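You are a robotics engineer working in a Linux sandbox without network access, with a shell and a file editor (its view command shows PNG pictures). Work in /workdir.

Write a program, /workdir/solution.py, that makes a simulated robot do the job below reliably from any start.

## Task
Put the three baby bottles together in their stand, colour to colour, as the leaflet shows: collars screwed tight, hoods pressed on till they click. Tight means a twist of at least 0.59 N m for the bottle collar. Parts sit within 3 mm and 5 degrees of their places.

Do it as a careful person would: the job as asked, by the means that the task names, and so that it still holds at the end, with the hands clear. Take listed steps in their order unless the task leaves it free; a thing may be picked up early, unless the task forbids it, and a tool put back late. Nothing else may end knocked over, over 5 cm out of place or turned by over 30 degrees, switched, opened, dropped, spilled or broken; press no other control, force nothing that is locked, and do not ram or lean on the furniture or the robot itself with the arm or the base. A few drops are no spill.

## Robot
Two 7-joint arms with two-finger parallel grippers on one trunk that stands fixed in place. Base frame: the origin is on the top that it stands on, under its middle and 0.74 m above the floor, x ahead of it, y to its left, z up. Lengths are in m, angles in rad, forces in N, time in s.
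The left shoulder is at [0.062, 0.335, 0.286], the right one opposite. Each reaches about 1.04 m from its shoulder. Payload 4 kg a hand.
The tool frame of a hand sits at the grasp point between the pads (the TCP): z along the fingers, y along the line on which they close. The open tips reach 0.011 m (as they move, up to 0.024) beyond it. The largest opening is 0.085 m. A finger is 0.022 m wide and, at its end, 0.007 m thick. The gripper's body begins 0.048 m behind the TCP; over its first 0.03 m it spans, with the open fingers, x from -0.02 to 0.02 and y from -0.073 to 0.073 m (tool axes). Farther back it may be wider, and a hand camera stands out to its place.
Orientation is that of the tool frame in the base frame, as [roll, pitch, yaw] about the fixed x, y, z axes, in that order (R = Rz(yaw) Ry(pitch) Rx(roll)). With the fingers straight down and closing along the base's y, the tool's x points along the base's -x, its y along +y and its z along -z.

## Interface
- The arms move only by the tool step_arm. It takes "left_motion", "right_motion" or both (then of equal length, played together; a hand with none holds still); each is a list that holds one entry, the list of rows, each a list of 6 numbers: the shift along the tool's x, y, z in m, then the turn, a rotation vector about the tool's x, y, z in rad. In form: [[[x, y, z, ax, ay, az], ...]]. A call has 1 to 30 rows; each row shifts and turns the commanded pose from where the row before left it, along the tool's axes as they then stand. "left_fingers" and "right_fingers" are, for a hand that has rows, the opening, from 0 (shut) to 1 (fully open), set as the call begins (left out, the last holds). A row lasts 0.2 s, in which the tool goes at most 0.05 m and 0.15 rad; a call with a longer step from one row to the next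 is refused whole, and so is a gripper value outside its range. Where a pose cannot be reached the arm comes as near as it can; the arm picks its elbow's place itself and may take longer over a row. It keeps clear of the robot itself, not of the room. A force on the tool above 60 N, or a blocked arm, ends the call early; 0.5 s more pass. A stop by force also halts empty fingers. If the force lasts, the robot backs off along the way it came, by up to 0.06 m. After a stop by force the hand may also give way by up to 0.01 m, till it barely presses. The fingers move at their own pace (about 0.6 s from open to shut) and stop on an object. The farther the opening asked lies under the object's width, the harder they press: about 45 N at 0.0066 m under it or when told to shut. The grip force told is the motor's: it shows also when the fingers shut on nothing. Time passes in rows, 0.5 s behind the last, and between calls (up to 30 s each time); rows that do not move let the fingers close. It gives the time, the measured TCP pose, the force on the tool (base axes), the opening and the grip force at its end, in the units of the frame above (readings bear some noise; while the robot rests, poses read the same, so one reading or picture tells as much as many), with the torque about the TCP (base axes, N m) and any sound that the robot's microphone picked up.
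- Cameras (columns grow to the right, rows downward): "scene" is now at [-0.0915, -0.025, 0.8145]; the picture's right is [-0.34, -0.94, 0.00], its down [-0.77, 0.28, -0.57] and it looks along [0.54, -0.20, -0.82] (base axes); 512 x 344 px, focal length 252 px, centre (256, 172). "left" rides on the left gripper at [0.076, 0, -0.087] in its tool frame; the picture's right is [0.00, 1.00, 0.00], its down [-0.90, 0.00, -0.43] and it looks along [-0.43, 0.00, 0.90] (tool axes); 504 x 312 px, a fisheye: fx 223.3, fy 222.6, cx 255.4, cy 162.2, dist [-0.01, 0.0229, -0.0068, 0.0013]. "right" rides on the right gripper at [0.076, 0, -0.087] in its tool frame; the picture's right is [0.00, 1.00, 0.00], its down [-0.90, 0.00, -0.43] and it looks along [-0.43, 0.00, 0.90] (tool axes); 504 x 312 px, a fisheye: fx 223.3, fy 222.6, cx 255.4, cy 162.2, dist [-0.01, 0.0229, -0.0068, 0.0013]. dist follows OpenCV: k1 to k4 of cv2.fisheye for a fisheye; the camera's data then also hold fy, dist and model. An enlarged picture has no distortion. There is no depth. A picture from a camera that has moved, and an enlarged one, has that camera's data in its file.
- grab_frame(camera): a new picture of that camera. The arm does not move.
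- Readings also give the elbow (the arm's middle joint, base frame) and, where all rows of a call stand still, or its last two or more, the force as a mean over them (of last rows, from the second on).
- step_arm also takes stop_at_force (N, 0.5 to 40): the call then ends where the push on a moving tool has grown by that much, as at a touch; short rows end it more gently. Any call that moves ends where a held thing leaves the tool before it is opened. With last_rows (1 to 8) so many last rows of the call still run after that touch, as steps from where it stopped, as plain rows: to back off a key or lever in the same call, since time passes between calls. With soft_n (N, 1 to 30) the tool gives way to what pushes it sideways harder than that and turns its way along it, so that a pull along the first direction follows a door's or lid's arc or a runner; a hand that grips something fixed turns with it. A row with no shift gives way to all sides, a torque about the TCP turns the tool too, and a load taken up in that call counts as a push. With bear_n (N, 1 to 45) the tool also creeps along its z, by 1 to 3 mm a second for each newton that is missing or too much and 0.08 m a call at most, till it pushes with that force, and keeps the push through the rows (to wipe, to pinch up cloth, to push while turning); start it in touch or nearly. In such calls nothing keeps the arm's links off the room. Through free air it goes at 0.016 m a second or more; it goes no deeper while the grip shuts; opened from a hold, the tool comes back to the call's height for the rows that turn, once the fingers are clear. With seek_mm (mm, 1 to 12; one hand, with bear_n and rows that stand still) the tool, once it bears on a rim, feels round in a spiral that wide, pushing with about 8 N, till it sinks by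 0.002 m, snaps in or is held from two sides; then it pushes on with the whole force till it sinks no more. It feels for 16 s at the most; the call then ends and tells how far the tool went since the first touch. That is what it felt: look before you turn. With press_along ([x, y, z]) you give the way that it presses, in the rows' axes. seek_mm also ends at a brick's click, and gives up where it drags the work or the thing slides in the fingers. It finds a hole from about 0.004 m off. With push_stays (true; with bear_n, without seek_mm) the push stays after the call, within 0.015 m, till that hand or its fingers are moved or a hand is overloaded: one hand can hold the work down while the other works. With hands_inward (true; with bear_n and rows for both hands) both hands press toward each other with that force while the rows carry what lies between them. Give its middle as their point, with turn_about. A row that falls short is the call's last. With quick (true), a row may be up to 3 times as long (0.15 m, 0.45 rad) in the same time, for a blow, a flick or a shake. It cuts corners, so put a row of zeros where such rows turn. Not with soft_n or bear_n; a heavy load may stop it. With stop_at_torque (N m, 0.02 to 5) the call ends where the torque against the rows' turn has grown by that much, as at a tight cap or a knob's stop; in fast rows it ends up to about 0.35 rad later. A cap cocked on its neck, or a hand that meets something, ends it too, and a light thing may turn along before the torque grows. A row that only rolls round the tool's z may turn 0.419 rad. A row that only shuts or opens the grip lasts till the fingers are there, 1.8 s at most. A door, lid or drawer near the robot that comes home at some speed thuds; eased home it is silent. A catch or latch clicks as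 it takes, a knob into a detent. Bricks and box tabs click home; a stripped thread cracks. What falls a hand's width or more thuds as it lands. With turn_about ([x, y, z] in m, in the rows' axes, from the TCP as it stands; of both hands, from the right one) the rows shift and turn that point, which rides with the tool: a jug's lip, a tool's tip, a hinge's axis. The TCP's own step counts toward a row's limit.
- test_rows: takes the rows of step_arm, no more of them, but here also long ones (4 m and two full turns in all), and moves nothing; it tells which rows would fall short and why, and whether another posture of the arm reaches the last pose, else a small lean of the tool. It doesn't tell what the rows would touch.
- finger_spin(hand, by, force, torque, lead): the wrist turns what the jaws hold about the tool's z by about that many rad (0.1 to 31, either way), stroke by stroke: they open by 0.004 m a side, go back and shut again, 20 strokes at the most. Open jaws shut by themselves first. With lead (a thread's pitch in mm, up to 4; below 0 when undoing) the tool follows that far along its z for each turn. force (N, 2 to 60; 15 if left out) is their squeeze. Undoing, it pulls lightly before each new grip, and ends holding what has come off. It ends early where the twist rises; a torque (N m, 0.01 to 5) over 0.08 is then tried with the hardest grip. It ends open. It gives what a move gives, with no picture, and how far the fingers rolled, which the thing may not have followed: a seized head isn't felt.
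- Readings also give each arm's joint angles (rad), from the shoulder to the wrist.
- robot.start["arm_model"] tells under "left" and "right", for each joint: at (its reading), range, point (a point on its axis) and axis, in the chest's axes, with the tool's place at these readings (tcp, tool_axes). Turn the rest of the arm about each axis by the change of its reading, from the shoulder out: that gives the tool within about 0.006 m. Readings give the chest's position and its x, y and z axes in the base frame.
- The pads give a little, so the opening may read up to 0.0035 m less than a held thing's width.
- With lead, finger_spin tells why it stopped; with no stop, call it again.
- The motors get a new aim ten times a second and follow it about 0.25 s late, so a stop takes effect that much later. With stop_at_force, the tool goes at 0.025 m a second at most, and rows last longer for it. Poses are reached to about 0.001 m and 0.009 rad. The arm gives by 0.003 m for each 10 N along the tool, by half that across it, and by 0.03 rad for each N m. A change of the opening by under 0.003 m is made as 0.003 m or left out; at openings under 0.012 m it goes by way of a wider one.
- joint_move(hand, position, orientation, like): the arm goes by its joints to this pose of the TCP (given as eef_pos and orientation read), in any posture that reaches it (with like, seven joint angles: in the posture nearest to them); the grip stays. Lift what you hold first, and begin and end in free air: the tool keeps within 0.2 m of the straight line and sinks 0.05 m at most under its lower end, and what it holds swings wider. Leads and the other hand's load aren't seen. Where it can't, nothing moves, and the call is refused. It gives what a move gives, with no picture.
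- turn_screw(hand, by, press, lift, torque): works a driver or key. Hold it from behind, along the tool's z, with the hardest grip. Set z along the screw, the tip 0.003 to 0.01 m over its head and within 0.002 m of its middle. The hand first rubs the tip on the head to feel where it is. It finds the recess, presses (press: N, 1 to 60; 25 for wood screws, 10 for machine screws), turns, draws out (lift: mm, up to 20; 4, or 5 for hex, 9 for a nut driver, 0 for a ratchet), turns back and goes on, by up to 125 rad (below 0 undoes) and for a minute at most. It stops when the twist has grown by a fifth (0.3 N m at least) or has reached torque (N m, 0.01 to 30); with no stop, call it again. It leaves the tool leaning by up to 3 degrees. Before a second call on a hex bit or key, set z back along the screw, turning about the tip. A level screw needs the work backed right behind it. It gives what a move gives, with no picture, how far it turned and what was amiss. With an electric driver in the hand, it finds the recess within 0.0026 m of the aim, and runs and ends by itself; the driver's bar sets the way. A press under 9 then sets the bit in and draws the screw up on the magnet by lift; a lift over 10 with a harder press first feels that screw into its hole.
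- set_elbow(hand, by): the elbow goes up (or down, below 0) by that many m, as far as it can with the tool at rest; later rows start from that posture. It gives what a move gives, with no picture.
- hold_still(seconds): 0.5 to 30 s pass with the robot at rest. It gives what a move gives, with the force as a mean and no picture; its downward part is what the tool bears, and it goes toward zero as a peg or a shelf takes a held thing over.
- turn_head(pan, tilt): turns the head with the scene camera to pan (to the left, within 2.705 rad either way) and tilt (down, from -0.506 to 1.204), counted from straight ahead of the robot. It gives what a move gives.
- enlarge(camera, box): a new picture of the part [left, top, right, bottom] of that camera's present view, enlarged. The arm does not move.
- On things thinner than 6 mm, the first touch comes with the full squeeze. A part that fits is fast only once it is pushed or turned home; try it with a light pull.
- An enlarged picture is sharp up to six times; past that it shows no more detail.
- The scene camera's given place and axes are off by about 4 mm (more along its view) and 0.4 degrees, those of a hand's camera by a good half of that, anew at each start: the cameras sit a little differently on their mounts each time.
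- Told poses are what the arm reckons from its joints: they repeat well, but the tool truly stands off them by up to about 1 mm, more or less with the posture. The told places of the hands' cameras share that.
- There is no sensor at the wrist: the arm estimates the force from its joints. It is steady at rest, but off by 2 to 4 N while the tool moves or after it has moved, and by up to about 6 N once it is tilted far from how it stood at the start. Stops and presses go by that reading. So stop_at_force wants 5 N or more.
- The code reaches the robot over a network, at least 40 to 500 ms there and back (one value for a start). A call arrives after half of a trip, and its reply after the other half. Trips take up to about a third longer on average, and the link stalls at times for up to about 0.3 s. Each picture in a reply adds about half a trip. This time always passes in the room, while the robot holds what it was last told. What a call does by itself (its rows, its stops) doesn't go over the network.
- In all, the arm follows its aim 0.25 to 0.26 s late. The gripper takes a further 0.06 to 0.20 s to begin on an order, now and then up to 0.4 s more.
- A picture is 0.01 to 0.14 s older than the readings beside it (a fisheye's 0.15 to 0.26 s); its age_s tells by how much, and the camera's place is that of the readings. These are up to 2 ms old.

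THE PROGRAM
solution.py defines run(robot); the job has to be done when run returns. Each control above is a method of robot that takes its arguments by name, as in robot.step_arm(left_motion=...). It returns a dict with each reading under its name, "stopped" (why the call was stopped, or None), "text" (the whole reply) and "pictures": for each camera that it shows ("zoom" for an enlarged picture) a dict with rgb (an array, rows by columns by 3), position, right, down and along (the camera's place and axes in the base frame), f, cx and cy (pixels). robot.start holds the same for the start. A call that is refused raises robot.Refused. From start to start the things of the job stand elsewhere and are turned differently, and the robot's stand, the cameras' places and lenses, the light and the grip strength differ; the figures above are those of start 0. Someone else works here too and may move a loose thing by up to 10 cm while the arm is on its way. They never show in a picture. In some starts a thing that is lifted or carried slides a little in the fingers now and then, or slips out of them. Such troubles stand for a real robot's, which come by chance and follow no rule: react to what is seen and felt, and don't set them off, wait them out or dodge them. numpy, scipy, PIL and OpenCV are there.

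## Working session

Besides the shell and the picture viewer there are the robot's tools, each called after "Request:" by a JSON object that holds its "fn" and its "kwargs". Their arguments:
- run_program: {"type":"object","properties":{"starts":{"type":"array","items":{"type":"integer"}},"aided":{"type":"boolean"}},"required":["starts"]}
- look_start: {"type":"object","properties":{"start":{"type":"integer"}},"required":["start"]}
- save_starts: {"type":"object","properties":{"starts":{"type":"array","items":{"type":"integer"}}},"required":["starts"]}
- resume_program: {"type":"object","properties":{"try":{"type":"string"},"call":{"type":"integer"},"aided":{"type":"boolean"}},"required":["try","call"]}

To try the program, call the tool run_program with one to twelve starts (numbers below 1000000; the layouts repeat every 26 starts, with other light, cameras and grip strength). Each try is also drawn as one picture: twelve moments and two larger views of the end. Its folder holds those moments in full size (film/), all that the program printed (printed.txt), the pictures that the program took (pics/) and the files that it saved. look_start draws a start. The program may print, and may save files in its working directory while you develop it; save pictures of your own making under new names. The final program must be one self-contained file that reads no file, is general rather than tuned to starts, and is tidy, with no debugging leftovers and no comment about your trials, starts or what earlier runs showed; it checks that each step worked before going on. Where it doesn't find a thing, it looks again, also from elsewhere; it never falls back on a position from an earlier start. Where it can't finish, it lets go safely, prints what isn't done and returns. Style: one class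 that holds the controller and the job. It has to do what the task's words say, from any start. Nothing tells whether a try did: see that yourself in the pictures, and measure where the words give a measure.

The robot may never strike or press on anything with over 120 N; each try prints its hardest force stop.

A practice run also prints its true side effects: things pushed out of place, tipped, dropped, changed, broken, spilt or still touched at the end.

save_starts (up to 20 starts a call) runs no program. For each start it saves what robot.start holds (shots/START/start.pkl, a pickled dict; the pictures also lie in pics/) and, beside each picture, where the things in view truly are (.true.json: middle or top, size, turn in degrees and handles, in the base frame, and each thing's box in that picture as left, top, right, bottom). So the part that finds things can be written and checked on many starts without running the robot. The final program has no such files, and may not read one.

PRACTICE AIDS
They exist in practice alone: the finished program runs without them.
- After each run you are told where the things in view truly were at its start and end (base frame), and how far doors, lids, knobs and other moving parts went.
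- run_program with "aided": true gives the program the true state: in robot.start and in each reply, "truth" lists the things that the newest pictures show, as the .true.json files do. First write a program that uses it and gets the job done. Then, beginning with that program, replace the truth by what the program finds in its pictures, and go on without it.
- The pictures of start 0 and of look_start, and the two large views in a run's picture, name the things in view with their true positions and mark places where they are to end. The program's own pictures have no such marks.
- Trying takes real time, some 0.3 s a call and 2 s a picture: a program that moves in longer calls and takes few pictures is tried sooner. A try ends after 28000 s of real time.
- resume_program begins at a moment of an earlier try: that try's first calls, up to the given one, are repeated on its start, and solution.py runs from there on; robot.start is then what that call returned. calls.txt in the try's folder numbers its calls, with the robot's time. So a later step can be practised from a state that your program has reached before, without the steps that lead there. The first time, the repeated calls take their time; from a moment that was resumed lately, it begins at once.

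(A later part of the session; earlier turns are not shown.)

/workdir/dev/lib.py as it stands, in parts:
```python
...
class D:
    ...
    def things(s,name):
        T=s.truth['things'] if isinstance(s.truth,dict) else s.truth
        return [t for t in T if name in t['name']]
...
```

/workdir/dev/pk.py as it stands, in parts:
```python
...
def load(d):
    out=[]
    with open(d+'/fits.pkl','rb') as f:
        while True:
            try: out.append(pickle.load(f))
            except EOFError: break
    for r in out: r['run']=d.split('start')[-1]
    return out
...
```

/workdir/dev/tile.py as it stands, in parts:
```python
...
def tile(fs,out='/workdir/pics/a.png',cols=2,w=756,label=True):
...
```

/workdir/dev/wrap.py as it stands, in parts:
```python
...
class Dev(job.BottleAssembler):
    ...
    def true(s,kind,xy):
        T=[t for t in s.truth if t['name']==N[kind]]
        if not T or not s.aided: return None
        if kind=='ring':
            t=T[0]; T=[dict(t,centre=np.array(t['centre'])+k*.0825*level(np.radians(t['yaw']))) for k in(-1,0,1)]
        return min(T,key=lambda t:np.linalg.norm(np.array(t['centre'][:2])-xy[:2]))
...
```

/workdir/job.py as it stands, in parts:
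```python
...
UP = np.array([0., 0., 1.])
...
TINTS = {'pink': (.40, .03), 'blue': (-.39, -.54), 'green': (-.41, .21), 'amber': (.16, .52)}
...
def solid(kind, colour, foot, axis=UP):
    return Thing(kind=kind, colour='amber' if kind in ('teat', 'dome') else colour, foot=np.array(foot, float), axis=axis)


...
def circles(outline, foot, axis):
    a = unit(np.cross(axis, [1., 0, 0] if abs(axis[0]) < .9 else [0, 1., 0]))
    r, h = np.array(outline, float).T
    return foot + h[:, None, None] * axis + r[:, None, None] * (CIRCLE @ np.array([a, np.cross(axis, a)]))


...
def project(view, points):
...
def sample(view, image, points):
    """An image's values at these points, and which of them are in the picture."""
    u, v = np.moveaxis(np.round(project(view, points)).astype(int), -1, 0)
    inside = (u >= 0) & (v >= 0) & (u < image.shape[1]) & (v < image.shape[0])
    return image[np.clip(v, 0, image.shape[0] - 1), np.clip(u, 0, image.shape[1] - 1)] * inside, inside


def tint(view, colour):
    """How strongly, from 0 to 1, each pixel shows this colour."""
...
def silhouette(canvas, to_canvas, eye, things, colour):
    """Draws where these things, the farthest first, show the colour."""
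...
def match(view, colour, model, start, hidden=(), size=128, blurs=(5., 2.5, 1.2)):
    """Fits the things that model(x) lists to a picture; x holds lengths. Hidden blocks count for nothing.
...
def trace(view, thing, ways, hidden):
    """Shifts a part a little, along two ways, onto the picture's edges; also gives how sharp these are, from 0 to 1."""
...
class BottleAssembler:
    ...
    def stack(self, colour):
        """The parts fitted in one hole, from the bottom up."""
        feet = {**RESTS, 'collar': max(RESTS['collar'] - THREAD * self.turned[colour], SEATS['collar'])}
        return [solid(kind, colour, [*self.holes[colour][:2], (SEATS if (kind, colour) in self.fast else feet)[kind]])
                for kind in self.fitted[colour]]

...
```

Request:
{"fn": "run_program", "kwargs": {"starts": [104,106,108,109,110,112]}}

```text
start 104: the program ran to its end; ended at 302 s after 236 calls; force stops 0; side effects: none; picture: runs/026_start104/film.png
truly, at the start (base frame, m): bottle stand middle [0.62, -0.129, 0.017], turned -2.0 degrees; baby bottle middle [0.888, -0.186, 0.055], turned -145.0 degrees; bottle teat middle [0.691, -0.246, 0.021], turned -16.0 degrees; baby bottle middle [0.582, -0.246, 0.055], turned -159.0 degrees; bottle teat middle [0.667, -0.022, 0.021], turned -94.0 degrees; baby bottle middle [0.799, -0.141, 0.055], turned 64.0 degrees; bottle teat middle [0.766, -0.296, 0.021], turned 157.0 degrees; bottle collar middle [0.263, -0.255, 0.009], turned -45.0 degrees; bottle hood middle [0.436, -0.151, 0.022], turned 85.0 degrees; bottle collar middle [0.441, -0.068, 0.009], turned 20.0 degrees; bottle hood middle [0.246, -0.114, 0.022], turned -140.0 degrees; bottle collar middle [0.341, 0.058, 0.009], turned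 -179.0 degrees; bottle hood middle [0.362, -0.206, 0.022], turned 56.0 degrees; bottle leaflet middle [0.665, 0.14, 0.133], turned 6.0 degrees
truly, at the end (base frame, m): bottle stand middle [0.62, -0.129, 0.017], turned -3.0 degrees; baby bottle middle [0.538, -0.125, 0.061], turned -163.0 degrees; bottle teat middle [0.619, -0.128, 0.13], turned -20.0 degrees; baby bottle middle [0.619, -0.129, 0.061], turned -153.0 degrees; bottle teat middle [0.537, -0.126, 0.13], turned -99.0 degrees; baby bottle middle [0.701, -0.133, 0.061], turned 66.0 degrees; bottle teat middle [0.741, -0.001, 0.011], turned -13.0 degrees; bottle collar middle [0.263, -0.255, 0.009], turned -45.0 degrees; bottle hood middle [0.436, -0.151, 0.022], turned 85.0 degrees; bottle collar middle [0.441, -0.068, 0.009], turned 20.0 degrees; bottle hood middle [0.246, -0.114, 0.022], turned -140.0 degrees; bottle collar middle [0.341, 0.058, 0.009], turned -179.0 degrees; bottle hood middle [0.362, -0.206, 0.022], turned 56.0 degrees
Beginning the step anew: the fingers missed the teat.
Beginning the step anew: a move was stopped: stopped in row 4 (right hand): the held thing left the tool; the commanded pose is now the measured one.
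Beginning the step anew: no arm can get there.
Beginning the step anew: no arm can get there.
Beginning the step anew: no arm can get there.
Beginning the step anew: no arm can get there.
Beginning the step anew: no arm can get there.
Beginning the step anew: no arm can get there.
Beginning the step anew: no arm can get there.
Not done: the green bottle has no teat; the pink bottle has no collar; the blue bottle has no collar; the green bottle has no collar; the pink bottle has no hood; the blue bottle has no hood; the green bottle has no hood.

start 106: the program ran to its end; ended at 1128 s after 884 calls; force stops 0; side effects: none; picture: runs/026_start106/film.png
truly, at the start (base frame, m): bottle stand middle [0.429, 0.206, 0.017], turned 54.0 degrees; baby bottle middle [0.481, 0.431, 0.055], turned 161.0 degrees; bottle teat middle [0.535, 0.352, 0.021], turned -149.0 degrees; baby bottle middle [0.372, 0.338, 0.055], turned -101.0 degrees; bottle teat middle [0.603, 0.413, 0.021], turned 78.0 degrees; baby bottle middle [0.739, 0.298, 0.055], turned 108.0 degrees; bottle teat middle [0.675, 0.181, 0.021], turned -148.0 degrees; bottle collar middle [0.279, -0.083, 0.009], turned 74.0 degrees; bottle hood middle [0.231, 0.034, 0.022], turned 135.0 degrees; bottle collar middle [0.217, 0.127, 0.009], turned 49.0 degrees; bottle hood middle [0.082, 0.107, 0.022], turned 71.0 degrees; bottle collar middle [0.155, 0.192, 0.009], turned -85.0 degrees; bottle hood middle [0.404, -0.018, 0.022], turned 142.0 degrees; bottle leaflet middle [0.292, 0.506, 0.133], turned 38.0 degrees; mirror pane middle [0.727, 0.741, 0.093], turned 135.0 degrees
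truly, at the end (base frame, m): bottle stand middle [0.429, 0.206, 0.017], turned 54.0 degrees; baby bottle middle [0.481, 0.431, 0.055], turned 161.0 degrees; bottle teat middle [0.535, 0.352, 0.021], turned -149.0 degrees; baby bottle middle [0.429, 0.205, 0.061], turned -145.0 degrees; bottle teat middle [0.603, 0.413, 0.021], turned 78.0 degrees; baby bottle middle [0.478, 0.272, 0.061], turned 167.0 degrees; bottle teat middle [0.675, 0.181, 0.021], turned -148.0 degrees; bottle collar middle [0.279, -0.083, 0.009], turned 74.0 degrees; bottle hood middle [0.231, 0.034, 0.022], turned 135.0 degrees; bottle collar middle [0.217, 0.127, 0.009], turned 49.0 degrees; bottle hood middle [0.082, 0.107, 0.022], turned 71.0 degrees; bottle collar middle [0.155, 0.192, 0.009], turned -85.0 degrees; bottle hood middle [0.404, -0.018, 0.022], turned 142.0 degrees
Beginning the step anew: the pink collar is not where it had been seen.
Beginning the step anew: the pink collar is not where it had been seen.
Beginning the step anew: the pink bottle is not where it had been seen.
Beginning the step anew: the pink bottle is not where it had been seen.
Beginning the step anew: the pink bottle is not where it had been seen.
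Beginning the step anew: the pink bottle is not where it had been seen.
Beginning the step anew: the bottle is not in the pink place.
Beginning the step anew: the pink bottle is not where it had been seen.
Beginning the step anew: the bottle is not in the pink place.
Beginning the step anew: the bottle is not in the pink place.
Beginning the step anew: the bottle is not in the pink place.
Beginning the step anew: the bottle is not in the pink place.
Beginning the step anew: the bottle is not in the pink place.
Beginning the step anew: the bottle is not in the pink place.
Beginning the step anew: the bottle is not in the pink place.
Not done: the pink bottle is not in the stand; the pink bottle has no teat; the blue bottle has no teat; the green bottle has no teat; the pink bottle has no collar; the blue bottle has no collar; the green bottle has no collar; the pink bottle has no hood; the blue bottle has no hood; the green bottle has no hood.

start 108: the program ran to its end; ended at 1522 s after 874 calls; force stops 0; side effects: none; picture: runs/026_start108/film.png
truly, at the start (base frame, m): bottle stand middle [0.581, -0.094, 0.017], turned 17.0 degrees; baby bottle middle [0.631, -0.302, 0.055], turned 90.0 degrees; bottle teat middle [0.371, -0.233, 0.021], turned 73.0 degrees; baby bottle middle [0.852, -0.079, 0.055], turned -92.0 degrees; bottle teat middle [0.557, -0.21, 0.021], turned -49.0 degrees; baby bottle middle [0.78, -0.069, 0.055], turned 99.0 degrees; bottle teat middle [0.767, -0.273, 0.021], turned 151.0 degrees; bottle collar middle [0.337, 0.02, 0.009], turned 59.0 degrees; bottle hood middle [0.41, -0.333, 0.022], turned -161.0 degrees; bottle collar middle [0.398, -0.15, 0.009], turned -80.0 degrees; bottle hood middle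 [0.435, -0.247, 0.022], turned 171.0 degrees; bottle collar middle [0.521, -0.293, 0.009], turned -26.0 degrees; bottle hood middle [0.313, -0.304, 0.022], turned 145.0 degrees; bottle leaflet middle [0.647, 0.159, 0.133], turned 3.0 degrees
truly, at the end (base frame, m): bottle stand middle [0.581, -0.094, 0.017], turned 17.0 degrees; baby bottle middle [0.502, -0.118, 0.061], turned 113.0 degrees; bottle teat middle [0.371, -0.233, 0.021], turned 73.0 degrees; baby bottle middle [0.58, -0.094, 0.061], turned 11.0 degrees; bottle teat middle [0.557, -0.21, 0.021], turned -49.0 degrees; baby bottle middle [0.78, -0.069, 0.055], turned 99.0 degrees; bottle teat middle [0.767, -0.273, 0.021], turned 151.0 degrees; bottle collar middle [0.337, 0.02, 0.009], turned 59.0 degrees; bottle hood middle [0.41, -0.333, 0.022], turned -161.0 degrees; bottle collar middle [0.398, -0.15, 0.009], turned -80.0 degrees; bottle hood middle [0.435, -0.247, 0.022], turned 171.0 degrees; bottle collar middle [0.521, -0.293, 0.009], turned -26.0 degrees; bottle hood middle [0.313, -0.304, 0.022], turned 145.0 degrees
Beginning the step anew: the green bottle is not where it had been seen.
Beginning the step anew: the green bottle is not where it had been seen.
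Beginning the step anew: the green bottle is not where it had been seen.
Beginning the step anew: the green bottle is not where it had been seen.
Beginning the step anew: no arm can get there.
Beginning the step anew: the bottle is not in the green place.
Beginning the step anew: the bottle is not in the green place.
Beginning the step anew: the bottle is not in the green place.
Beginning the step anew: the bottle is not in the green place.
Beginning the step anew: the bottle is not in the green place.
Beginning the step anew: the bottle is not in the green place.
Beginning the step anew: the bottle is not in the green place.
Beginning the step anew: the bottle is not in the green place.
Beginning the step anew: the bottle is not in the green place.
Not done: the green bottle is not in the stand; the pink bottle has no teat; the blue bottle has no teat; the green bottle has no teat; the pink bottle has no collar; the blue bottle has no collar; the green bottle has no collar; the pink bottle has no hood; the blue bottle has no hood; the green bottle has no hood.

start 109: the program ran to its end; ended at 926 s after 494 calls; force stops 0; side effects: none; picture: runs/026_start109/film.png
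truly, at the start (base frame, m): bottle stand middle [0.298, 0.583, 0.017], turned 75.0 degrees; baby bottle middle [0.346, 0.855, 0.055], turned -1.0 degrees; bottle teat middle [0.328, 0.783, 0.021], turned -173.0 degrees; baby bottle middle [0.477, 0.55, 0.055], turned 173.0 degrees; bottle teat middle [0.508, 0.635, 0.021], turned -101.0 degrees; baby bottle middle [0.259, 0.793, 0.055], turned 157.0 degrees; bottle teat middle [0.412, 0.65, 0.021], turned -134.0 degrees; bottle collar middle [0.193, 0.36, 0.009], turned 52.0 degrees; bottle hood middle [0.334, 0.324, 0.022], turned -63.0 degrees; bottle collar middle [0.484, 0.244, 0.009], turned 3.0 degrees; bottle hood middle [0.23, 0.248, 0.022], turned -43.0 degrees; bottle collar middle [0.477, 0.411, 0.009], turned 30.0 degrees; bottle hood middle [0.556, 0.351, 0.022], turned -7.0 degrees; bottle leaflet middle [0.05, 0.641, 0.133], turned 86.0 degrees
truly, at the end (base frame, m): bottle stand middle [0.297, 0.572, 0.017], turned 75.0 degrees; baby bottle middle [0.277, 0.493, 0.061], turned -43.0 degrees; bottle teat middle [0.276, 0.493, 0.129], turned 146.0 degrees; baby bottle middle [0.297, 0.573, 0.061], turned -172.0 degrees; bottle teat middle [0.297, 0.573, 0.129], turned -100.0 degrees; baby bottle middle [0.318, 0.652, 0.061], turned 126.0 degrees; bottle teat middle [0.318, 0.652, 0.129], turned -123.0 degrees; bottle collar middle [0.277, 0.493, 0.111], turned -119.0 degrees; bottle hood middle [0.277, 0.493, 0.136], turned -24.0 degrees; bottle collar middle [0.297, 0.573, 0.111], turned -138.0 degrees; bottle hood middle [0.297, 0.573, 0.136], turned 30.0 degrees; bottle collar middle [0.318, 0.652, 0.111], turned -134.0 degrees; bottle hood middle [0.318, 0.652, 0.136], turned 44.0 degrees
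Beginning the step anew: the fingers missed the collar.
All three bottles are put together.

start 110: the program ran to its end; ended at 830 s after 477 calls; force stops 0; side effects: none; picture: runs/026_start110/film.png
truly, at the start (base frame, m): bottle stand middle [0.215, -0.04, 0.017], turned -90.0 degrees; baby bottle middle [0.186, -0.333, 0.055], turned 175.0 degrees; bottle teat middle [0.136, -0.061, 0.021], turned -21.0 degrees; baby bottle middle [0.32, -0.055, 0.055], turned -161.0 degrees; bottle teat middle [0.072, -0.082, 0.021], turned 30.0 degrees; baby bottle middle [0.263, -0.262, 0.055], turned -65.0 degrees; bottle teat middle [0.052, -0.179, 0.021], turned -15.0 degrees; bottle collar middle [0.023, 0.193, 0.009], turned 179.0 degrees; bottle hood middle [0.206, 0.18, 0.022], turned -75.0 degrees; bottle collar middle [0.308, 0.22, 0.009], turned -21.0 degrees; bottle hood middle [0.148, 0.254, 0.022], turned 156.0 degrees; bottle collar middle [0.301, 0.312, 0.009], turned -74.0 degrees; bottle hood middle [0.115, 0.118, 0.022], turned -69.0 degrees; bottle leaflet middle [0.475, 0.025, 0.133], turned -87.0 degrees; mirror pane middle [0.36, -0.588, 0.093], turned 0.0 degrees
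truly, at the end (base frame, m): bottle stand middle [0.215, -0.038, 0.017], turned -90.0 degrees; baby bottle middle [0.215, 0.044, 0.061], turned 49.0 degrees; bottle teat middle [0.216, -0.12, 0.129], turned 0.0 degrees; baby bottle middle [0.216, -0.038, 0.061], turned 149.0 degrees; bottle teat middle [0.216, -0.038, 0.129], turned 19.0 degrees; baby bottle middle [0.216, -0.12, 0.061], turned -105.0 degrees; bottle collar middle [0.215, 0.044, 0.111], turned -158.0 degrees; bottle hood middle [0.215, 0.044, 0.136], turned -82.0 degrees; bottle collar middle [0.216, -0.038, 0.111], turned 3.0 degrees; bottle hood middle [0.216, -0.038, 0.136], turned -136.0 degrees; bottle collar middle [0.216, -0.12, 0.111], turned 31.0 degrees; bottle hood middle [0.216, -0.12, 0.136], turned -84.0 degrees
All three bottles are put together.

start 112: the program ran to its end; ended at 812 s after 463 calls; force stops 0; side effects: none; picture: runs/026_start112/film.png
truly, at the start (base frame, m): bottle stand middle [0.544, -0.131, 0.017], turned -180.0 degrees; baby bottle middle [0.754, -0.026, 0.055], turned 44.0 degrees; bottle teat middle [0.28, -0.138, 0.021], turned -137.0 degrees; baby bottle middle [0.757, -0.188, 0.055], turned 26.0 degrees; bottle teat middle [0.664, -0.234, 0.021], turned -78.0 degrees; baby bottle middle [0.473, -0.244, 0.055], turned -42.0 degrees; bottle teat middle [0.608, -0.02, 0.021], turned 81.0 degrees; bottle collar middle [0.186, -0.22, 0.009], turned -47.0 degrees; bottle hood middle [0.264, -0.225, 0.022], turned 168.0 degrees; bottle collar middle [0.192, -0.135, 0.009], turned -129.0 degrees; bottle hood middle [0.115, -0.115, 0.022], turned 9.0 degrees; bottle collar middle [0.499, -0.031, 0.009], turned 115.0 degrees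; bottle hood middle [0.251, 0.086, 0.022], turned -86.0 degrees; bottle leaflet middle [0.517, 0.161, 0.133], turned -4.0 degrees
truly, at the end (base frame, m): bottle stand middle [0.542, -0.132, 0.017], turned -178.0 degrees; baby bottle middle [0.624, -0.129, 0.061], turned 9.0 degrees; bottle teat middle [0.623, -0.129, 0.129], turned 172.0 degrees; baby bottle middle [0.542, -0.132, 0.061], turned 33.0 degrees; bottle teat middle [0.46, -0.134, 0.129], turned -97.0 degrees; baby bottle middle [0.46, -0.134, 0.061], turned -51.0 degrees; bottle teat middle [0.542, -0.132, 0.129], turned 65.0 degrees; bottle collar middle [0.624, -0.129, 0.111], turned 98.0 degrees; bottle hood middle [0.624, -0.129, 0.136], turned -151.0 degrees; bottle collar middle [0.542, -0.132, 0.111], turned 40.0 degrees; bottle hood middle [0.542, -0.132, 0.136], turned 46.0 degrees; bottle collar middle [0.46, -0.134, 0.111], turned -154.0 degrees; bottle hood middle [0.46, -0.134, 0.136], turned 117.0 degrees
All three bottles are put together.
```

View /workdir/runs/026_start106/film.png

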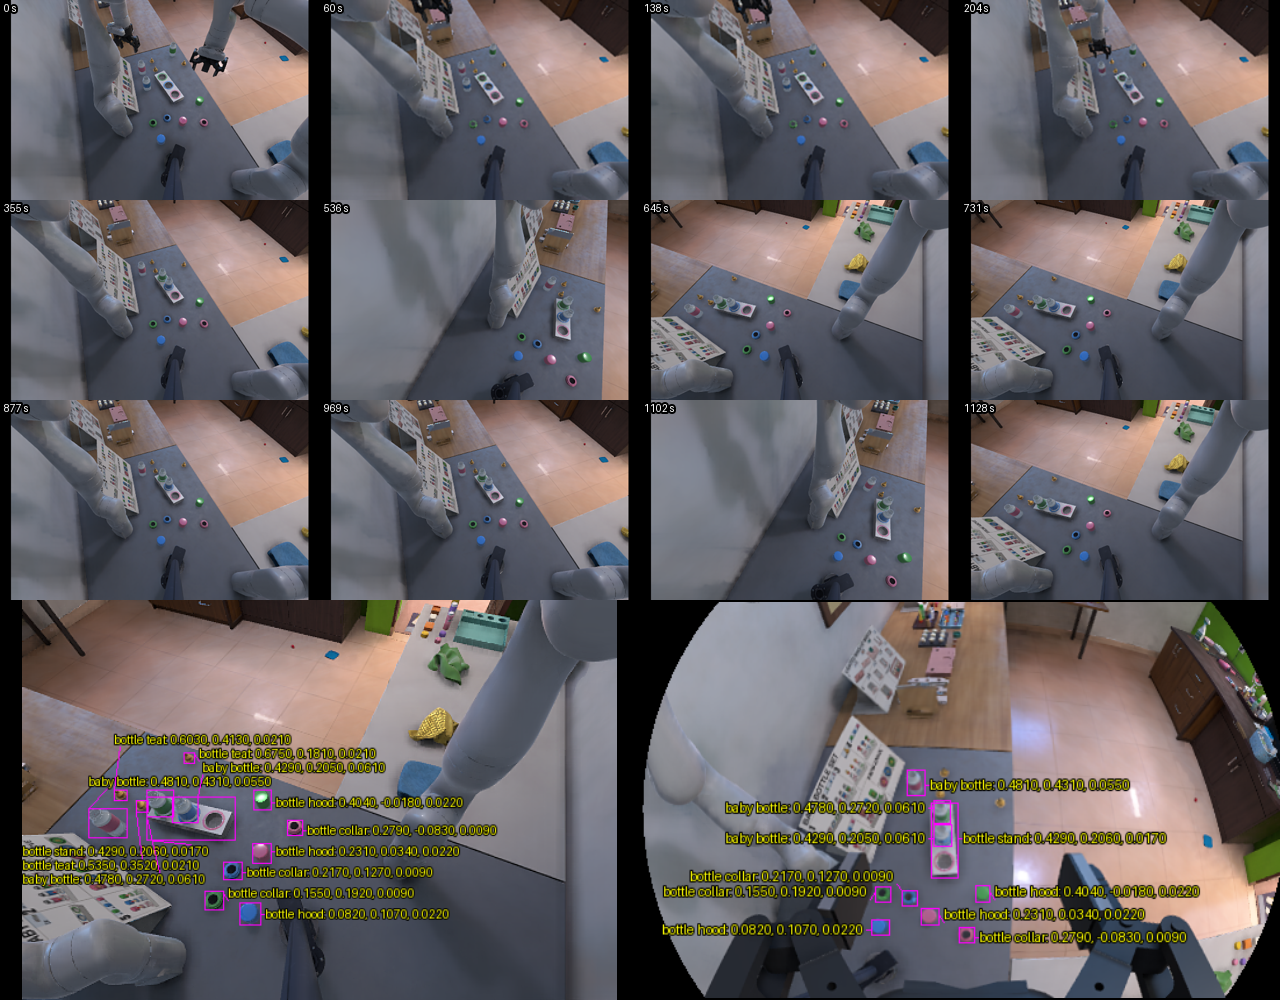

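```bash
cd /workdir/runs/026_start106; ls; ls pics | wc -l; ls pics | head -60 | tr '\n' ' '; head -c 1500 calls.txt
```

```text
calls.txt
film
film.png
pics
printed.txt
solution.py
1196
000_left.json 000_left.png 000_right.json 000_right.png 000_scene.json 000_scene.png 010_scene.json 010_scene.png 011_zoom.json 011_zoom.png 012_zoom.json 012_zoom.png 013_zoom.json 013_zoom.png 014_zoom.json 014_zoom.png 015_zoom.json 015_zoom.png 016_zoom.json 016_zoom.png 017_zoom.json 017_zoom.png 018_zoom.json 018_zoom.png 019_zoom.json 019_zoom.png 024_zoom.json 024_zoom.png 031_scene.json 031_scene.png 032_zoom.json 032_zoom.png 033_zoom.json 033_zoom.png 034_zoom.json 034_zoom.png 035_zoom.json 035_zoom.png 036_zoom.json 036_zoom.png 037_zoom.json 037_zoom.png 038_zoom.json 038_zoom.png 039_zoom.json 039_zoom.png 040_zoom.json 040_zoom.png 045_zoom.json 045_zoom.png 052_scene.json 052_scene.png 053_zoom.json 053_zoom.png 054_zoom.json 054_zoom.png 055_zoom.json 055_zoom.png 056_zoom.json 056_zoom.png 1 1.6 s step_arm
2 2.7 s step_arm
3 10.9 s joint_move
4 14.2 s joint_move
5 21.6 s joint_move
6 24.9 s joint_move
7 25.9 s turn_head
8 26.0 s grab_frame
9 26.1 s enlarge
10 26.2 s enlarge
11 26.3 s enlarge
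12 26.4 s enlarge
13 26.5 s enlarge
14 26.6 s enlarge
15 26.7 s enlarge
16 26.8 s enlarge
17 26.9 s enlarge
18 33.7 s joint_move
19 40.4 s step_arm
20 40.5 s enlarge
21 41.4 s step_arm
22 43.2 s step_arm
23 49.8 s step_arm
24 53.0 s joint_move
25 54.1 s turn_head
26 54.2 s grab_frame
27 54.3 s enlarge
28 54.4 s enlarge
29 54.5 s enlarge
30 54.6 s enlarge
31 54.7 s enlarge
32 54.8 s enlarge
33 54.9 s enlarge
34 55.0 s enlarge
35 55.1 s enlarge
36 60.0 s joint_move
37 66.7 s step_arm
38 66.8 s enlarge
39 67.7 s step_arm
40 69.5 s step_arm
41 76.1 s step_arm
42 79.3 s joint_move
43 80.4 s turn_head
44 80.5 s grab_frame
45 80.6 s enlarge
46 80.7 s enlarge
47 80.8 s enlarge
48 80.9 s enlarge
49 81.0 s enlarge
50 81.1 s enlarge
51 81.2 s enlarge
52 81.3 s enlarge
53 81.4 s enlarge
54 88.0 s joint_move
55 93.9 s step_arm
56 94.0 s enlarge
57 95.5 s step_arm
58 95.6 s enlarge
59 100.1 s step_arm
60 100.4 s enlarge
61 101.9 s step_arm
62 102.0 s enlarge
63 106.5 s step_arm
64 106.6 s enlarge
65 108.1 s step_arm
66 108.2 s enlarge
67 111.3 s step_arm
68 111.3 s enlarge
69 112.5 s step_arm
70 113.8 s step_arm
71 116.3 s step_arm
72 119.5 s joint_move
73 120.6 s turn_head
74 120.7 s grab_frame
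75 120.8 s enlarge
76 120.9 s enlarge
77 121.3 s enlarge
78 121.4 s enlarge
79 121.5 s enlarg
```

```bash
cd /workdir; cat dev/tile.py; cat > dev/handpics.py <<'E'
import sys,glob,json
import numpy as np
for f in sorted(glob.glob(sys.argv[1]+'/pics/*_zoom.json')):
    j=json.load(open(f))
    p=np.array(j['position'])
    if p[2]<.6: 
        a=np.array(j['along']); h=p+a*(.03-p[2])/a[2]
        print(f.split('/')[-1][:3],'%d,%d'%(h[0]*1000,h[1]*1000),end=' | ')
E
python dev/handpics.py runs/026_start106 | cut -c1-1200; echo; python dev/handpics.py runs/026_start108 | cut -c1-1200; cat runs/026_start106/pics/024_zoom.json
```

```text
import cv2,sys,numpy as np,glob
def tile(fs,out='/workdir/pics/a.png',cols=2,w=756,label=True):
    ims=[]
    for f in fs:
        i=cv2.imread(f) if isinstance(f,str) else f
        i=cv2.resize(i,(w,int(i.shape[0]*w/i.shape[1])),interpolation=cv2.INTER_CUBIC if w>i.shape[1] else cv2.INTER_AREA)
        if isinstance(f,str) and label: cv2.putText(i,f.split('/')[-1][:-4],(4,14),0,.45,(0,255,255),1)
        ims.append(i)
    H=max(i.shape[0] for i in ims)
    ims=[np.pad(i,((0,H-i.shape[0]),(0,0),(0,0))) for i in ims]
    while len(ims)%cols: ims.append(np.zeros_like(ims[0]))
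    cv2.imwrite(out,np.vstack([np.hstack(ims[i:i+cols]) for i in range(0,len(ims),cols)]))
if __name__=='__main__':
    tile(sys.argv[3:],cols=int(sys.argv[1]),w=int(sys.argv[2]))
024 263,-84 | 045 264,-85 | 066 370,132 | 068 440,160 | 071 380,131 | 073 317,172 | 076 375,138 | 078 379,64 | 080 469,417 | 101 468,425 | 121 361,329 | 128 340,231 | 140 425,207 | 142 467,421 | 162 464,421 | 181 224,220 | 182 224,220 | 183 224,220 | 184 224,220 | 186 564,315 | 187 564,315 | 188 564,315 | 189 564,315 | 192 245,415 | 193 245,415 | 194 245,415 | 195 245,415 | 197 532,509 | 198 532,509 | 199 532,509 | 200 532,509 | 202 175,170 | 203 175,170 | 204 175,170 | 206 175,170 | 208 319,-98 | 209 319,-99 | 210 319,-99 | 211 319,-99 | 217 219,143 | 218 219,143 | 219 219,143 | 220 219,143 | 222 55,-131 | 223 55,-131 | 224 55,-131 | 225 55,-131 | 228 182,-173 | 229 182,-173 | 230 182,-173 | 231 182,-173 | 259 737,304 | 267 395,235 | 280 501,283 | 282 379,138 | 300 254,272 | 301 254,272 | 302 254,272 | 303 254,272 | 305 544,203 | 306 544,203 | 307 544,203 | 309 544,203 | 311 237,429 | 312 237,430 | 313 237,430 | 314 238,430 | 316 549,460 | 317 549,460 | 318 550,460 | 319 550,460 | 321 140,153 | 322 141,153 | 323 141,153 | 324 141,153 | 327 240,-135 | 328 240,-136 | 329 240,-136 | 330 240,-135 | 335 194,-179 | 336 194,-179 | 337 194,-179 | 338 194,-179 | 341 278,121 | 342 278,121 |

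025 261,-285 | 026 261,-285 | 027 261,-285 | 028 261,-285 | 031 341,3 | 034 320,76 | 037 344,26 | 039 299,-32 | 042 324,17 | 044 398,14 | 047 633,-312 | 055 431,-162 | 064 502,-120 | 067 814,-66 | 087 265,-318 | 088 265,-318 | 089 265,-318 | 090 265,-318 | 093 814,-68 | 113 264,-308 | 114 264,-308 | 115 264,-308 | 116 264,-308 | 119 815,-66 | 139 197,-176 | 140 197,-176 | 141 197,-176 | 142 197,-176 | 145 558,-427 | 146 558,-427 | 147 558,-427 | 148 558,-427 | 150 814,-71 | 170 154,-149 | 171 154,-149 | 172 154,-149 | 173 154,-149 | 175 290,118 | 176 290,118 | 177 290,118 | 178 290,118 | 181 190,-172 | 182 190,-172 | 183 190,-172 | 184 190,-172 | 186 498,-72 | 187 498,-72 | 189 498,-72 | 190 498,-72 | 196 129,143 | 197 129,143 | 198 129,143 | 199 129,143 | 201 -10,-161 | 202 -10,-161 | 203 -10,-161 | 204 -10,-161 | 243 261,-299 | 244 261,-299 | 246 261,-299 | 247 261,-299 | 249 368,70 | 250 368,70 | 251 368,70 | 252 368,70 | 254 154,-147 | 255 154,-147 | 256 154,-147 | 257 154,-147 | 263 362,-67 | 264 362,-67 | 265 362,-68 | 266 362,-68 | 269 553,233 | 270 553,233 | 271 553,233 | 272 553,232 | 299 784,-111 | 306 564,-167 | 313 567,-174 | 315 658,-72 | 334 241,-235 | 335 241,-235 | 
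{"position": [0.1975, -0.0745, 0.1727], "right": [0.1561, 0.9878, 0.0007], "down": [0.8934, -0.1414, 0.4265], "along": [0.4214, -0.0661, -0.9044], "f": 987.9, "cx": 261.3, "cy": 238.4, "age_s": 0.224}
```

```bash
cd /workdir; R=runs/026_start106/pics; S=runs/026_start108/pics; python dev/tile.py 4 320 $R/024_zoom.png $R/045_zoom.png $R/080_zoom.png $R/142_zoom.png $S/067_zoom.png $S/093_zoom.png $S/150_zoom.png $S/299_zoom.png
```

```text
(no output)
```

View /workdir/pics/a.png

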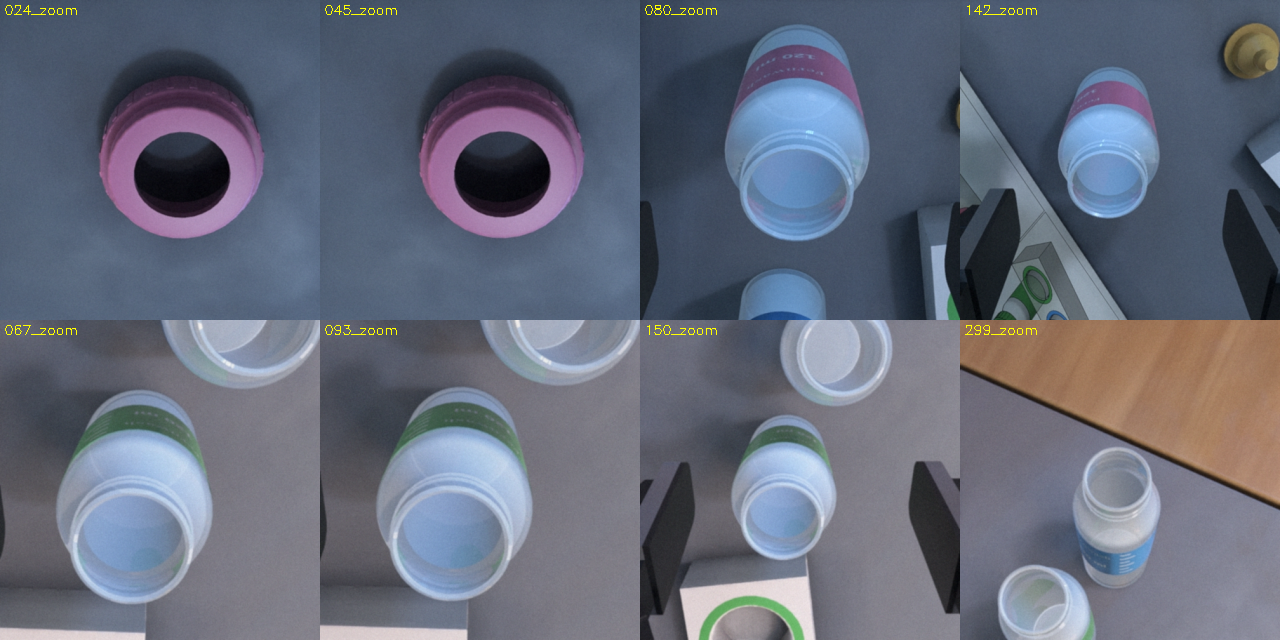

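```bash
cd /workdir; ls shots | tr '\n' ' '; echo; ls dev; python - <<'E'
import cv2,numpy as np
def ch(p):
    r,g,b=np.log(np.array(p,float)+8); return np.round([(r-g)/2**.5,(r+g-2*b)/6**.5],2)
def at(f,pts):
    im=cv2.imread(f)[...,::-1]; s=im.shape[1]/320
    for n,(x,y) in pts.items():
        x,y=int(x*s),int(y*s); p=np.median(im[y-3:y+4,x-3:x+4].reshape(-1,3),0); print(f[9:17],f[-12:-9],n,p,ch(p))
at('runs/026_start106/pics/024_zoom.png',dict(top=(120,190),side=(180,88),mat=(50,250),shadow=(180,62)))
at('runs/026_start106/pics/080_zoom.png',dict(band=(200,85),body=(160,105),mat=(260,60)))
at('runs/026_start108/pics/067_zoom.png',dict(band=(110,108),body=(135,145),mat=(260,170),stand=(40,312)))
E
```

```text
0 1 10 11 12 13 14 15 16 17 18 19 2 20 21 22 23 24 25 3 4 5 6 7 8 9 
__pycache__
core.py
data.py
drop.py
handpics.py
inject.py
job_v1.py
job_v2.py
job_v3.py
lib.py
pk.py
pr.sh
shim.py
t_det.py
t_edge0.py
t_edge1.py
t_edge2.py
t_edge3.py
t_id.py
t_leaf.py
t_out.py
t_out2.py
t_out3.py
t_plan.py
t_show.py
t_slide.py
t_z.py
tight.py
tile.py
vis.py
wrap.py
start106 024 top [162. 113. 160.] [ 0.24 -0.13]
start106 024 side [60. 42. 64.] [ 0.22 -0.17]
start106 024 mat [ 86. 101. 123.] [-0.1  -0.21]
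start106 024 shadow [41. 50. 62.] [-0.12 -0.22]
start106 080 band [125.  89. 131.] [ 0.22 -0.16]
start106 080 body [133. 180. 233.] [-0.2  -0.32]
start106 080 mat [ 78.  91. 113.] [-0.1  -0.22]
start108 067 band [66. 95. 78.] [-0.23  0.01]
start108 067 body [162. 187. 223.] [-0.1  -0.19]
start108 067 mat [126. 124. 134.] [ 0.01 -0.05]
start108 067 stand [216. 202. 204.] [0.05 0.02]
```

```bash
cd /workdir; cat > dev/pic.py <<'E'
import json,cv2,numpy as np,sys
sys.path.insert(0,'/workdir')
def pic(f):
    j=json.load(open(f+'.json')); v={k:np.array(x) if isinstance(x,list) else x for k,x in j.items()}; v['rgb']=cv2.imread(f+'.png')[...,::-1].copy(); return v
E
cat > dev/t_col0.py <<'E'
from pic import *
from job import *
from tile import tile
ims=[]
for f,kind,col,xy in [('runs/026_start106/pics/024_zoom','collar','pink',(.279,-.083)),('runs/026_start106/pics/080_zoom','bottle','pink',(.481,.431)),('runs/026_start108/pics/067_zoom','bottle','green',(.78,-.069)),('runs/026_start108/pics/150_zoom','bottle','green',(.78,-.069))]:
    v=pic(f); m=lambda x:[solid(kind,col,[*x,0])]
    r=match(v,col,m,xy,(),64,(6,3,1.2)); r=match(v,col,m,r.x,(),blurs=(2.5,1.2)); print(f,r.x,r.score,trace(v,r.things[0],np.eye(3)[:2],())[1])
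    d=silhouette(np.zeros(v['rgb'].shape[:2],np.uint8),lambda p:project(v,p),v['position'],r.things,col)
    ims.append((np.dstack([d*0,tint(v,col),d*.8])*255).astype(np.uint8))
tile(ims,cols=4,w=320)
E
python dev/t_col0.py
```

```text
runs/026_start106/pics/024_zoom [ 0.27890458 -0.08296371] 0.6011531521615543 0.8670075073242187
runs/026_start106/pics/080_zoom [0.48611026 0.42051483] 0.08475184293071662 0.28151507568359374
runs/026_start108/pics/067_zoom [ 0.78166972 -0.07212288] 0.6015830990585609 0.6542027587890625
runs/026_start108/pics/150_zoom [ 0.78170907 -0.07238981] 0.5476994202163314 0.6708086547851563
```

View /workdir/pics/a.png

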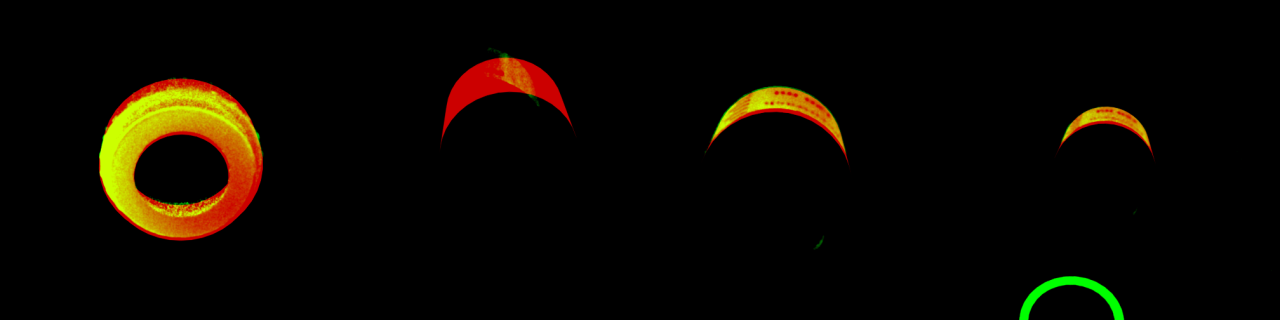

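Request:
{"fn": "save_starts", "kwargs": {"starts": [1000,1001,1002,1003,1004,1005,1006,1007,1008,1009,1010,1011,1012,1013,1014,1015,1016,1017,1018,1019]}}

```text
shots/1000: start.pkl, pics/000_scene.true.json, pics/000_right.true.json, pics/000_left.true.json
shots/1001: start.pkl, pics/000_scene.true.json, pics/000_right.true.json, pics/000_left.true.json
shots/1002: start.pkl, pics/000_scene.true.json, pics/000_right.true.json, pics/000_left.true.json
shots/1003: start.pkl, pics/000_scene.true.json, pics/000_right.true.json, pics/000_left.true.json
shots/1004: start.pkl, pics/000_scene.true.json, pics/000_right.true.json, pics/000_left.true.json
shots/1005: start.pkl, pics/000_scene.true.json, pics/000_right.true.json, pics/000_left.true.json
shots/1006: start.pkl, pics/000_scene.true.json, pics/000_right.true.json, pics/000_left.true.json
shots/1007: start.pkl, pics/000_scene.true.json, pics/000_right.true.json, pics/000_left.true.json
shots/1008: start.pkl, pics/000_scene.true.json, pics/000_right.true.json, pics/000_left.true.json
shots/1009: start.pkl, pics/000_scene.true.json, pics/000_right.true.json, pics/000_left.true.json
shots/1010: start.pkl, pics/000_scene.true.json, pics/000_right.true.json, pics/000_left.true.json
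shots/1011: start.pkl, pics/000_scene.true.json, pics/000_right.true.json, pics/000_left.true.json
shots/1012: start.pkl, pics/000_scene.true.json, pics/000_right.true.json, pics/000_left.true.json
shots/1013: start.pkl, pics/000_scene.true.json, pics/000_right.true.json, pics/000_left.true.json
shots/1014: start.pkl, pics/000_scene.true.json, pics/000_right.true.json, pics/000_left.true.json
shots/1015: start.pkl, pics/000_scene.true.json, pics/000_right.true.json, pics/000_left.true.json
shots/1016: start.pkl, pics/000_scene.true.json, pics/000_right.true.json, pics/000_left.true.json
shots/1017: start.pkl, pics/000_scene.true.json, pics/000_right.true.json, pics/000_left.true.json
shots/1018: start.pkl, pics/000_scene.true.json, pics/000_right.true.json, pics/000_left.true.json
shots/1019: start.pkl, pics/000_scene.true.json, pics/000_right.true.json, pics/000_left.true.json
```

```bash
cd /workdir; ls shots/0 shots/0/pics; head -c 900 shots/0/pics/000_left.true.json; cat dev/data.py; cat dev/t_det.py | head -40
```

```text
shots/0:
pics
start.pkl

shots/0/pics:
000_left.json
000_left.png
000_left.true.json
000_right.json
000_right.png
000_right.true.json
000_scene.json
000_scene.png
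000_scene.true.json
{"time_s": 0.0, "things": [{"name": "bottle stand", "centre": [0.62, -0.129, 0.017], "size": [0.25, 0.08, 0.034], "yaw": -2.0, "tilt": 0, "foot_top_z": [0.0, 0.034], "box": [137, 82, 198, 213]}, {"name": "baby bottle", "centre": [0.888, -0.186, 0.055], "size": [0.05, 0.05, 0.109], "yaw": -145.0, "tilt": 0, "foot_top_z": [0.0, 0.109], "box": [153, 250, 181, 284]}, {"name": "bottle teat", "centre": [0.691, -0.246, 0.021], "size": [0.034, 0.034, 0.041], "yaw": -16.0, "tilt": 0, "foot_top_z": [0.0, 0.041], "box": [120, 173, 136, 191]}, {"name": "baby bottle", "centre": [0.582, -0.246, 0.055], "size": [0.05, 0.05, 0.109], "yaw": -159.0, "tilt": 0, "foot_top_z": [0.0, 0.109], "box": [80, 122, 129, 163]}, {"name": "bottle teat", "centre": [0.667, -0.022, 0.021], "size": [0.034, 0.034, 0.041], "yaw": -94.0, "tilt": 0, "foot_top_z": [0.0, 0.041], "box": [216, 165, 234, 183]}, {"name": "baby bottlimport pickle,glob,numpy as np
def load():
    out={}
    for f in sorted(glob.glob('/workdir/runs/01[89]_start*/data.pkl')+glob.glob('/workdir/runs/020_start*/data.pkl')):
        out[int(f.split('start')[1].split('/')[0])]=pickle.load(open(f,'rb'))
    return out
def project(pic,P):
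    v=(np.asarray(P)-pic['position'])@np.array([pic['right'],pic['down'],pic['along']]).T
    if pic.get('model')=='fisheye':
        r=np.hypot(v[...,0],v[...,1])+1e-9; t=np.arctan2(r,v[...,2]); k=pic['dist']
        s=t*(1+k[0]*t**2+k[1]*t**4+k[2]*t**6+k[3]*t**8)/r
    else: s=1/np.maximum(v[...,2],1e-3)
    return np.stack([pic['cx']+pic['f']*v[...,0]*s,pic['cy']+pic.get('fy',pic['f'])*v[...,1]*s],-1)
import sys,time; sys.path.insert(0,'/workdir/dev')
from data import load
from vis import *
import pickle
D=load(); out={}
N={'baby bottle':'bottle','bottle teat':'teat','bottle collar':'collar','bottle hood':'hood'}
for s,d in D.items():
    T=[(N[t['name']],np.array(t['centre'][:2])) for t in d['truth'] if t['name'] in N]
    st=[t for t in d['truth'] if 'stand' in t['name']][0]; y=np.radians(st['yaw'])
    T+=[('ring',np.array(st['centre'][:2])+k*.081*np.array([np.cos(y),np.sin(y)])) for k in (-1,0,1)]
    t0=time.time(); R=[]
    for i,v in enumerate(d['scene']+d['wrist']):
        for f in sightings(v):
            e=[(np.linalg.norm(f.x-p),k,j) for j,(k,p) in enumerate(T)]; e,k,j=min(e)
            R.append((i,f.kind,f.colour,f.x,f.score,f.gain,f.shown,f.area,e,k,j))
    out[s]=R
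    best=[max([r[4] for r in R if r[10]==j and r[1]==T[j][0] and r[8]<.015 and r[6]>.7]+[0]) for j in range(15)]
    wrong=sorted([(round(r[4],2),r[1],r[9] if r[8]<.04 else '-',r[0]) for r in R if r[6]>.7 and not(r[1]==r[9] and r[8]<.02)],reverse=True)[:4]
    print(s,'%.1fs'%(time.time()-t0),len(R),'worst true',sorted([(round(b,2),T[j][0]) for j,b in enumerate(best)])[:3],'wrong',wrong)
pickle.dump(out,open('/tmp/det.pkl','wb'))
```

Request:
{"fn": "save_starts", "kwargs": {"starts": [1020,1021,1022,1023,1024,1025,1026,1027,1028,1029,1030,1031,1032,1033,1034,1035,1036,1037,1038,1039]}}

```text
shots/1020: start.pkl, pics/000_scene.true.json, pics/000_right.true.json, pics/000_left.true.json
shots/1021: start.pkl, pics/000_scene.true.json, pics/000_right.true.json, pics/000_left.true.json
shots/1022: start.pkl, pics/000_scene.true.json, pics/000_right.true.json, pics/000_left.true.json
shots/1023: start.pkl, pics/000_scene.true.json, pics/000_right.true.json, pics/000_left.true.json
shots/1024: start.pkl, pics/000_scene.true.json, pics/000_right.true.json, pics/000_left.true.json
shots/1025: start.pkl, pics/000_scene.true.json, pics/000_right.true.json, pics/000_left.true.json
shots/1026: start.pkl, pics/000_scene.true.json, pics/000_right.true.json, pics/000_left.true.json
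shots/1027: start.pkl, pics/000_scene.true.json, pics/000_right.true.json, pics/000_left.true.json
shots/1028: start.pkl, pics/000_scene.true.json, pics/000_right.true.json, pics/000_left.true.json
shots/1029: start.pkl, pics/000_scene.true.json, pics/000_right.true.json, pics/000_left.true.json
shots/1030: start.pkl, pics/000_scene.true.json, pics/000_right.true.json, pics/000_left.true.json
shots/1031: start.pkl, pics/000_scene.true.json, pics/000_right.true.json, pics/000_left.true.json
shots/1032: start.pkl, pics/000_scene.true.json, pics/000_right.true.json, pics/000_left.true.json
shots/1033: start.pkl, pics/000_scene.true.json, pics/000_right.true.json, pics/000_left.true.json
shots/1034: start.pkl, pics/000_scene.true.json, pics/000_right.true.json, pics/000_left.true.json
shots/1035: start.pkl, pics/000_scene.true.json, pics/000_right.true.json, pics/000_left.true.json
shots/1036: start.pkl, pics/000_scene.true.json, pics/000_right.true.json, pics/000_left.true.json
shots/1037: start.pkl, pics/000_scene.true.json, pics/000_right.true.json, pics/000_left.true.json
shots/1038: start.pkl, pics/000_scene.true.json, pics/000_right.true.json, pics/000_left.true.json
shots/1039: start.pkl, pics/000_scene.true.json, pics/000_right.true.json, pics/000_left.true.json
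```

Request:
{"fn": "save_starts", "kwargs": {"starts": [1040,1041,1042,1043,1044,1045,1046,1047,1048,1049,1050,1051,1052,1053,1054,1055,1056,1057,106,108]}}

```text
shots/1040: start.pkl, pics/000_scene.true.json, pics/000_right.true.json, pics/000_left.true.json
shots/1041: start.pkl, pics/000_scene.true.json, pics/000_right.true.json, pics/000_left.true.json
shots/1042: start.pkl, pics/000_scene.true.json, pics/000_right.true.json, pics/000_left.true.json
shots/1043: start.pkl, pics/000_scene.true.json, pics/000_right.true.json, pics/000_left.true.json
shots/1044: start.pkl, pics/000_scene.true.json, pics/000_right.true.json, pics/000_left.true.json
shots/1045: start.pkl, pics/000_scene.true.json, pics/000_right.true.json, pics/000_left.true.json
shots/1046: start.pkl, pics/000_scene.true.json, pics/000_right.true.json, pics/000_left.true.json
shots/1047: start.pkl, pics/000_scene.true.json, pics/000_right.true.json, pics/000_left.true.json
shots/1048: start.pkl, pics/000_scene.true.json, pics/000_right.true.json, pics/000_left.true.json
shots/1049: start.pkl, pics/000_scene.true.json, pics/000_right.true.json, pics/000_left.true.json
shots/1050: start.pkl, pics/000_scene.true.json, pics/000_right.true.json, pics/000_left.true.json
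shots/1051: start.pkl, pics/000_scene.true.json, pics/000_right.true.json, pics/000_left.true.json
shots/1052: start.pkl, pics/000_scene.true.json, pics/000_right.true.json, pics/000_left.true.json
shots/1053: start.pkl, pics/000_scene.true.json, pics/000_right.true.json, pics/000_left.true.json
shots/1054: start.pkl, pics/000_scene.true.json, pics/000_right.true.json, pics/000_left.true.json
shots/1055: start.pkl, pics/000_scene.true.json, pics/000_right.true.json, pics/000_left.true.json
shots/1056: start.pkl, pics/000_scene.true.json, pics/000_right.true.json, pics/000_left.true.json
shots/1057: start.pkl, pics/000_scene.true.json, pics/000_right.true.json, pics/000_left.true.json
shots/106: start.pkl, pics/000_scene.true.json, pics/000_right.true.json, pics/000_left.true.json
shots/108: start.pkl, pics/000_scene.true.json, pics/000_right.true.json, pics/000_left.true.json
```

```bash
cd /workdir; cat > dev/t_col1.py <<'E'
from pic import *
from job import *
import glob,pickle
N={'baby bottle':'bottle','bottle teat':'teat','bottle collar':'collar','bottle hood':'hood'}
def chroma(v):
    r,g,b=np.moveaxis(np.log(v['rgb'].astype(np.float32)+8),-1,0); return np.stack([(r-g)/2**.5,(r+g-2*b)/6**.5],-1)
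rows=[]
for d in sorted(glob.glob('shots/*')):
    for cam in('scene','left','right'):
        f=d+'/pics/000_'+cam; v=pic(f); T=json.load(open(f+'.true.json'))['things']; c=chroma(v)
        for t in T:
            if t['name'] not in N: continue
            k=N[t['name']]; foot=np.r_[t['centre'][:2],0]
            th=solid(k,'pink',foot); col=th.colour
            m=silhouette(np.zeros(c.shape[:2],np.uint8),lambda p:project(v,p),v['position'],[th],col)>.9
            if m.sum()<60: continue
            around,ins=sample(v,c[...,0],circles([(.04,0)],foot,UP)[0]); a2,_=sample(v,c[...,1],circles([(.04,0)],foot,UP)[0])
            if ins.mean()<.9: continue
            mat=np.array([np.median(around),np.median(a2)]); px=c[m]; dd=np.linalg.norm(px-mat,axis=1); fg=np.median(px[dd>np.median(dd)*.999],0)
            rows.append((d.split('/')[1],cam,k,*mat,*fg,np.median(v['rgb'][m].max(-1))))
pickle.dump(rows,open('/tmp/rows.pkl','wb'))
im=np.full((640,1280,3),255,np.uint8)
C={'bottle':(0,0,220),'teat':(0,160,200),'collar':(0,140,0),'hood':(200,0,0)}
for o in(320,960):
    for g in np.arange(-1,1.01,.2):
        cv2.line(im,(o-300,int(320-300*g)),(o+300,int(320-300*g)),(220,)*3); cv2.line(im,(int(o+300*g),20),(int(o+300*g),620),(220,)*3)
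    for a,b in TINTS.values(): cv2.line(im,(o,320),(int(o+300*a),int(320-300*b)),(0,0,0))
for s,cam,k,ma,mb,a,b,l in rows:
    cv2.circle(im,(int(320+300*a),int(320-300*b)),1,C[k],-1); cv2.circle(im,(int(320+300*ma),int(320-300*mb)),1,(90,90,90),-1)
    cv2.circle(im,(int(960+300*(a-ma)),int(320-300*(b-mb))),1,C[k],-1)
cv2.imwrite('pics/a.png',im)
import collections
M=collections.defaultdict(list)
for r in rows: M[r[:2]].append(r[3:5])
A=np.array([np.median(m,0) for m in M.values() if len(m)>3]); print(len(A),np.percentile(A,[0,2,10,50,90,98,100],axis=0).round(2).tolist())
E
python dev/t_col1.py
```

```text
235 [[-0.18, -0.31], [-0.08, -0.19], [-0.05, -0.17], [-0.02, -0.12], [0.01, -0.06], [0.03, -0.02], [0.04, 0.0]]
```

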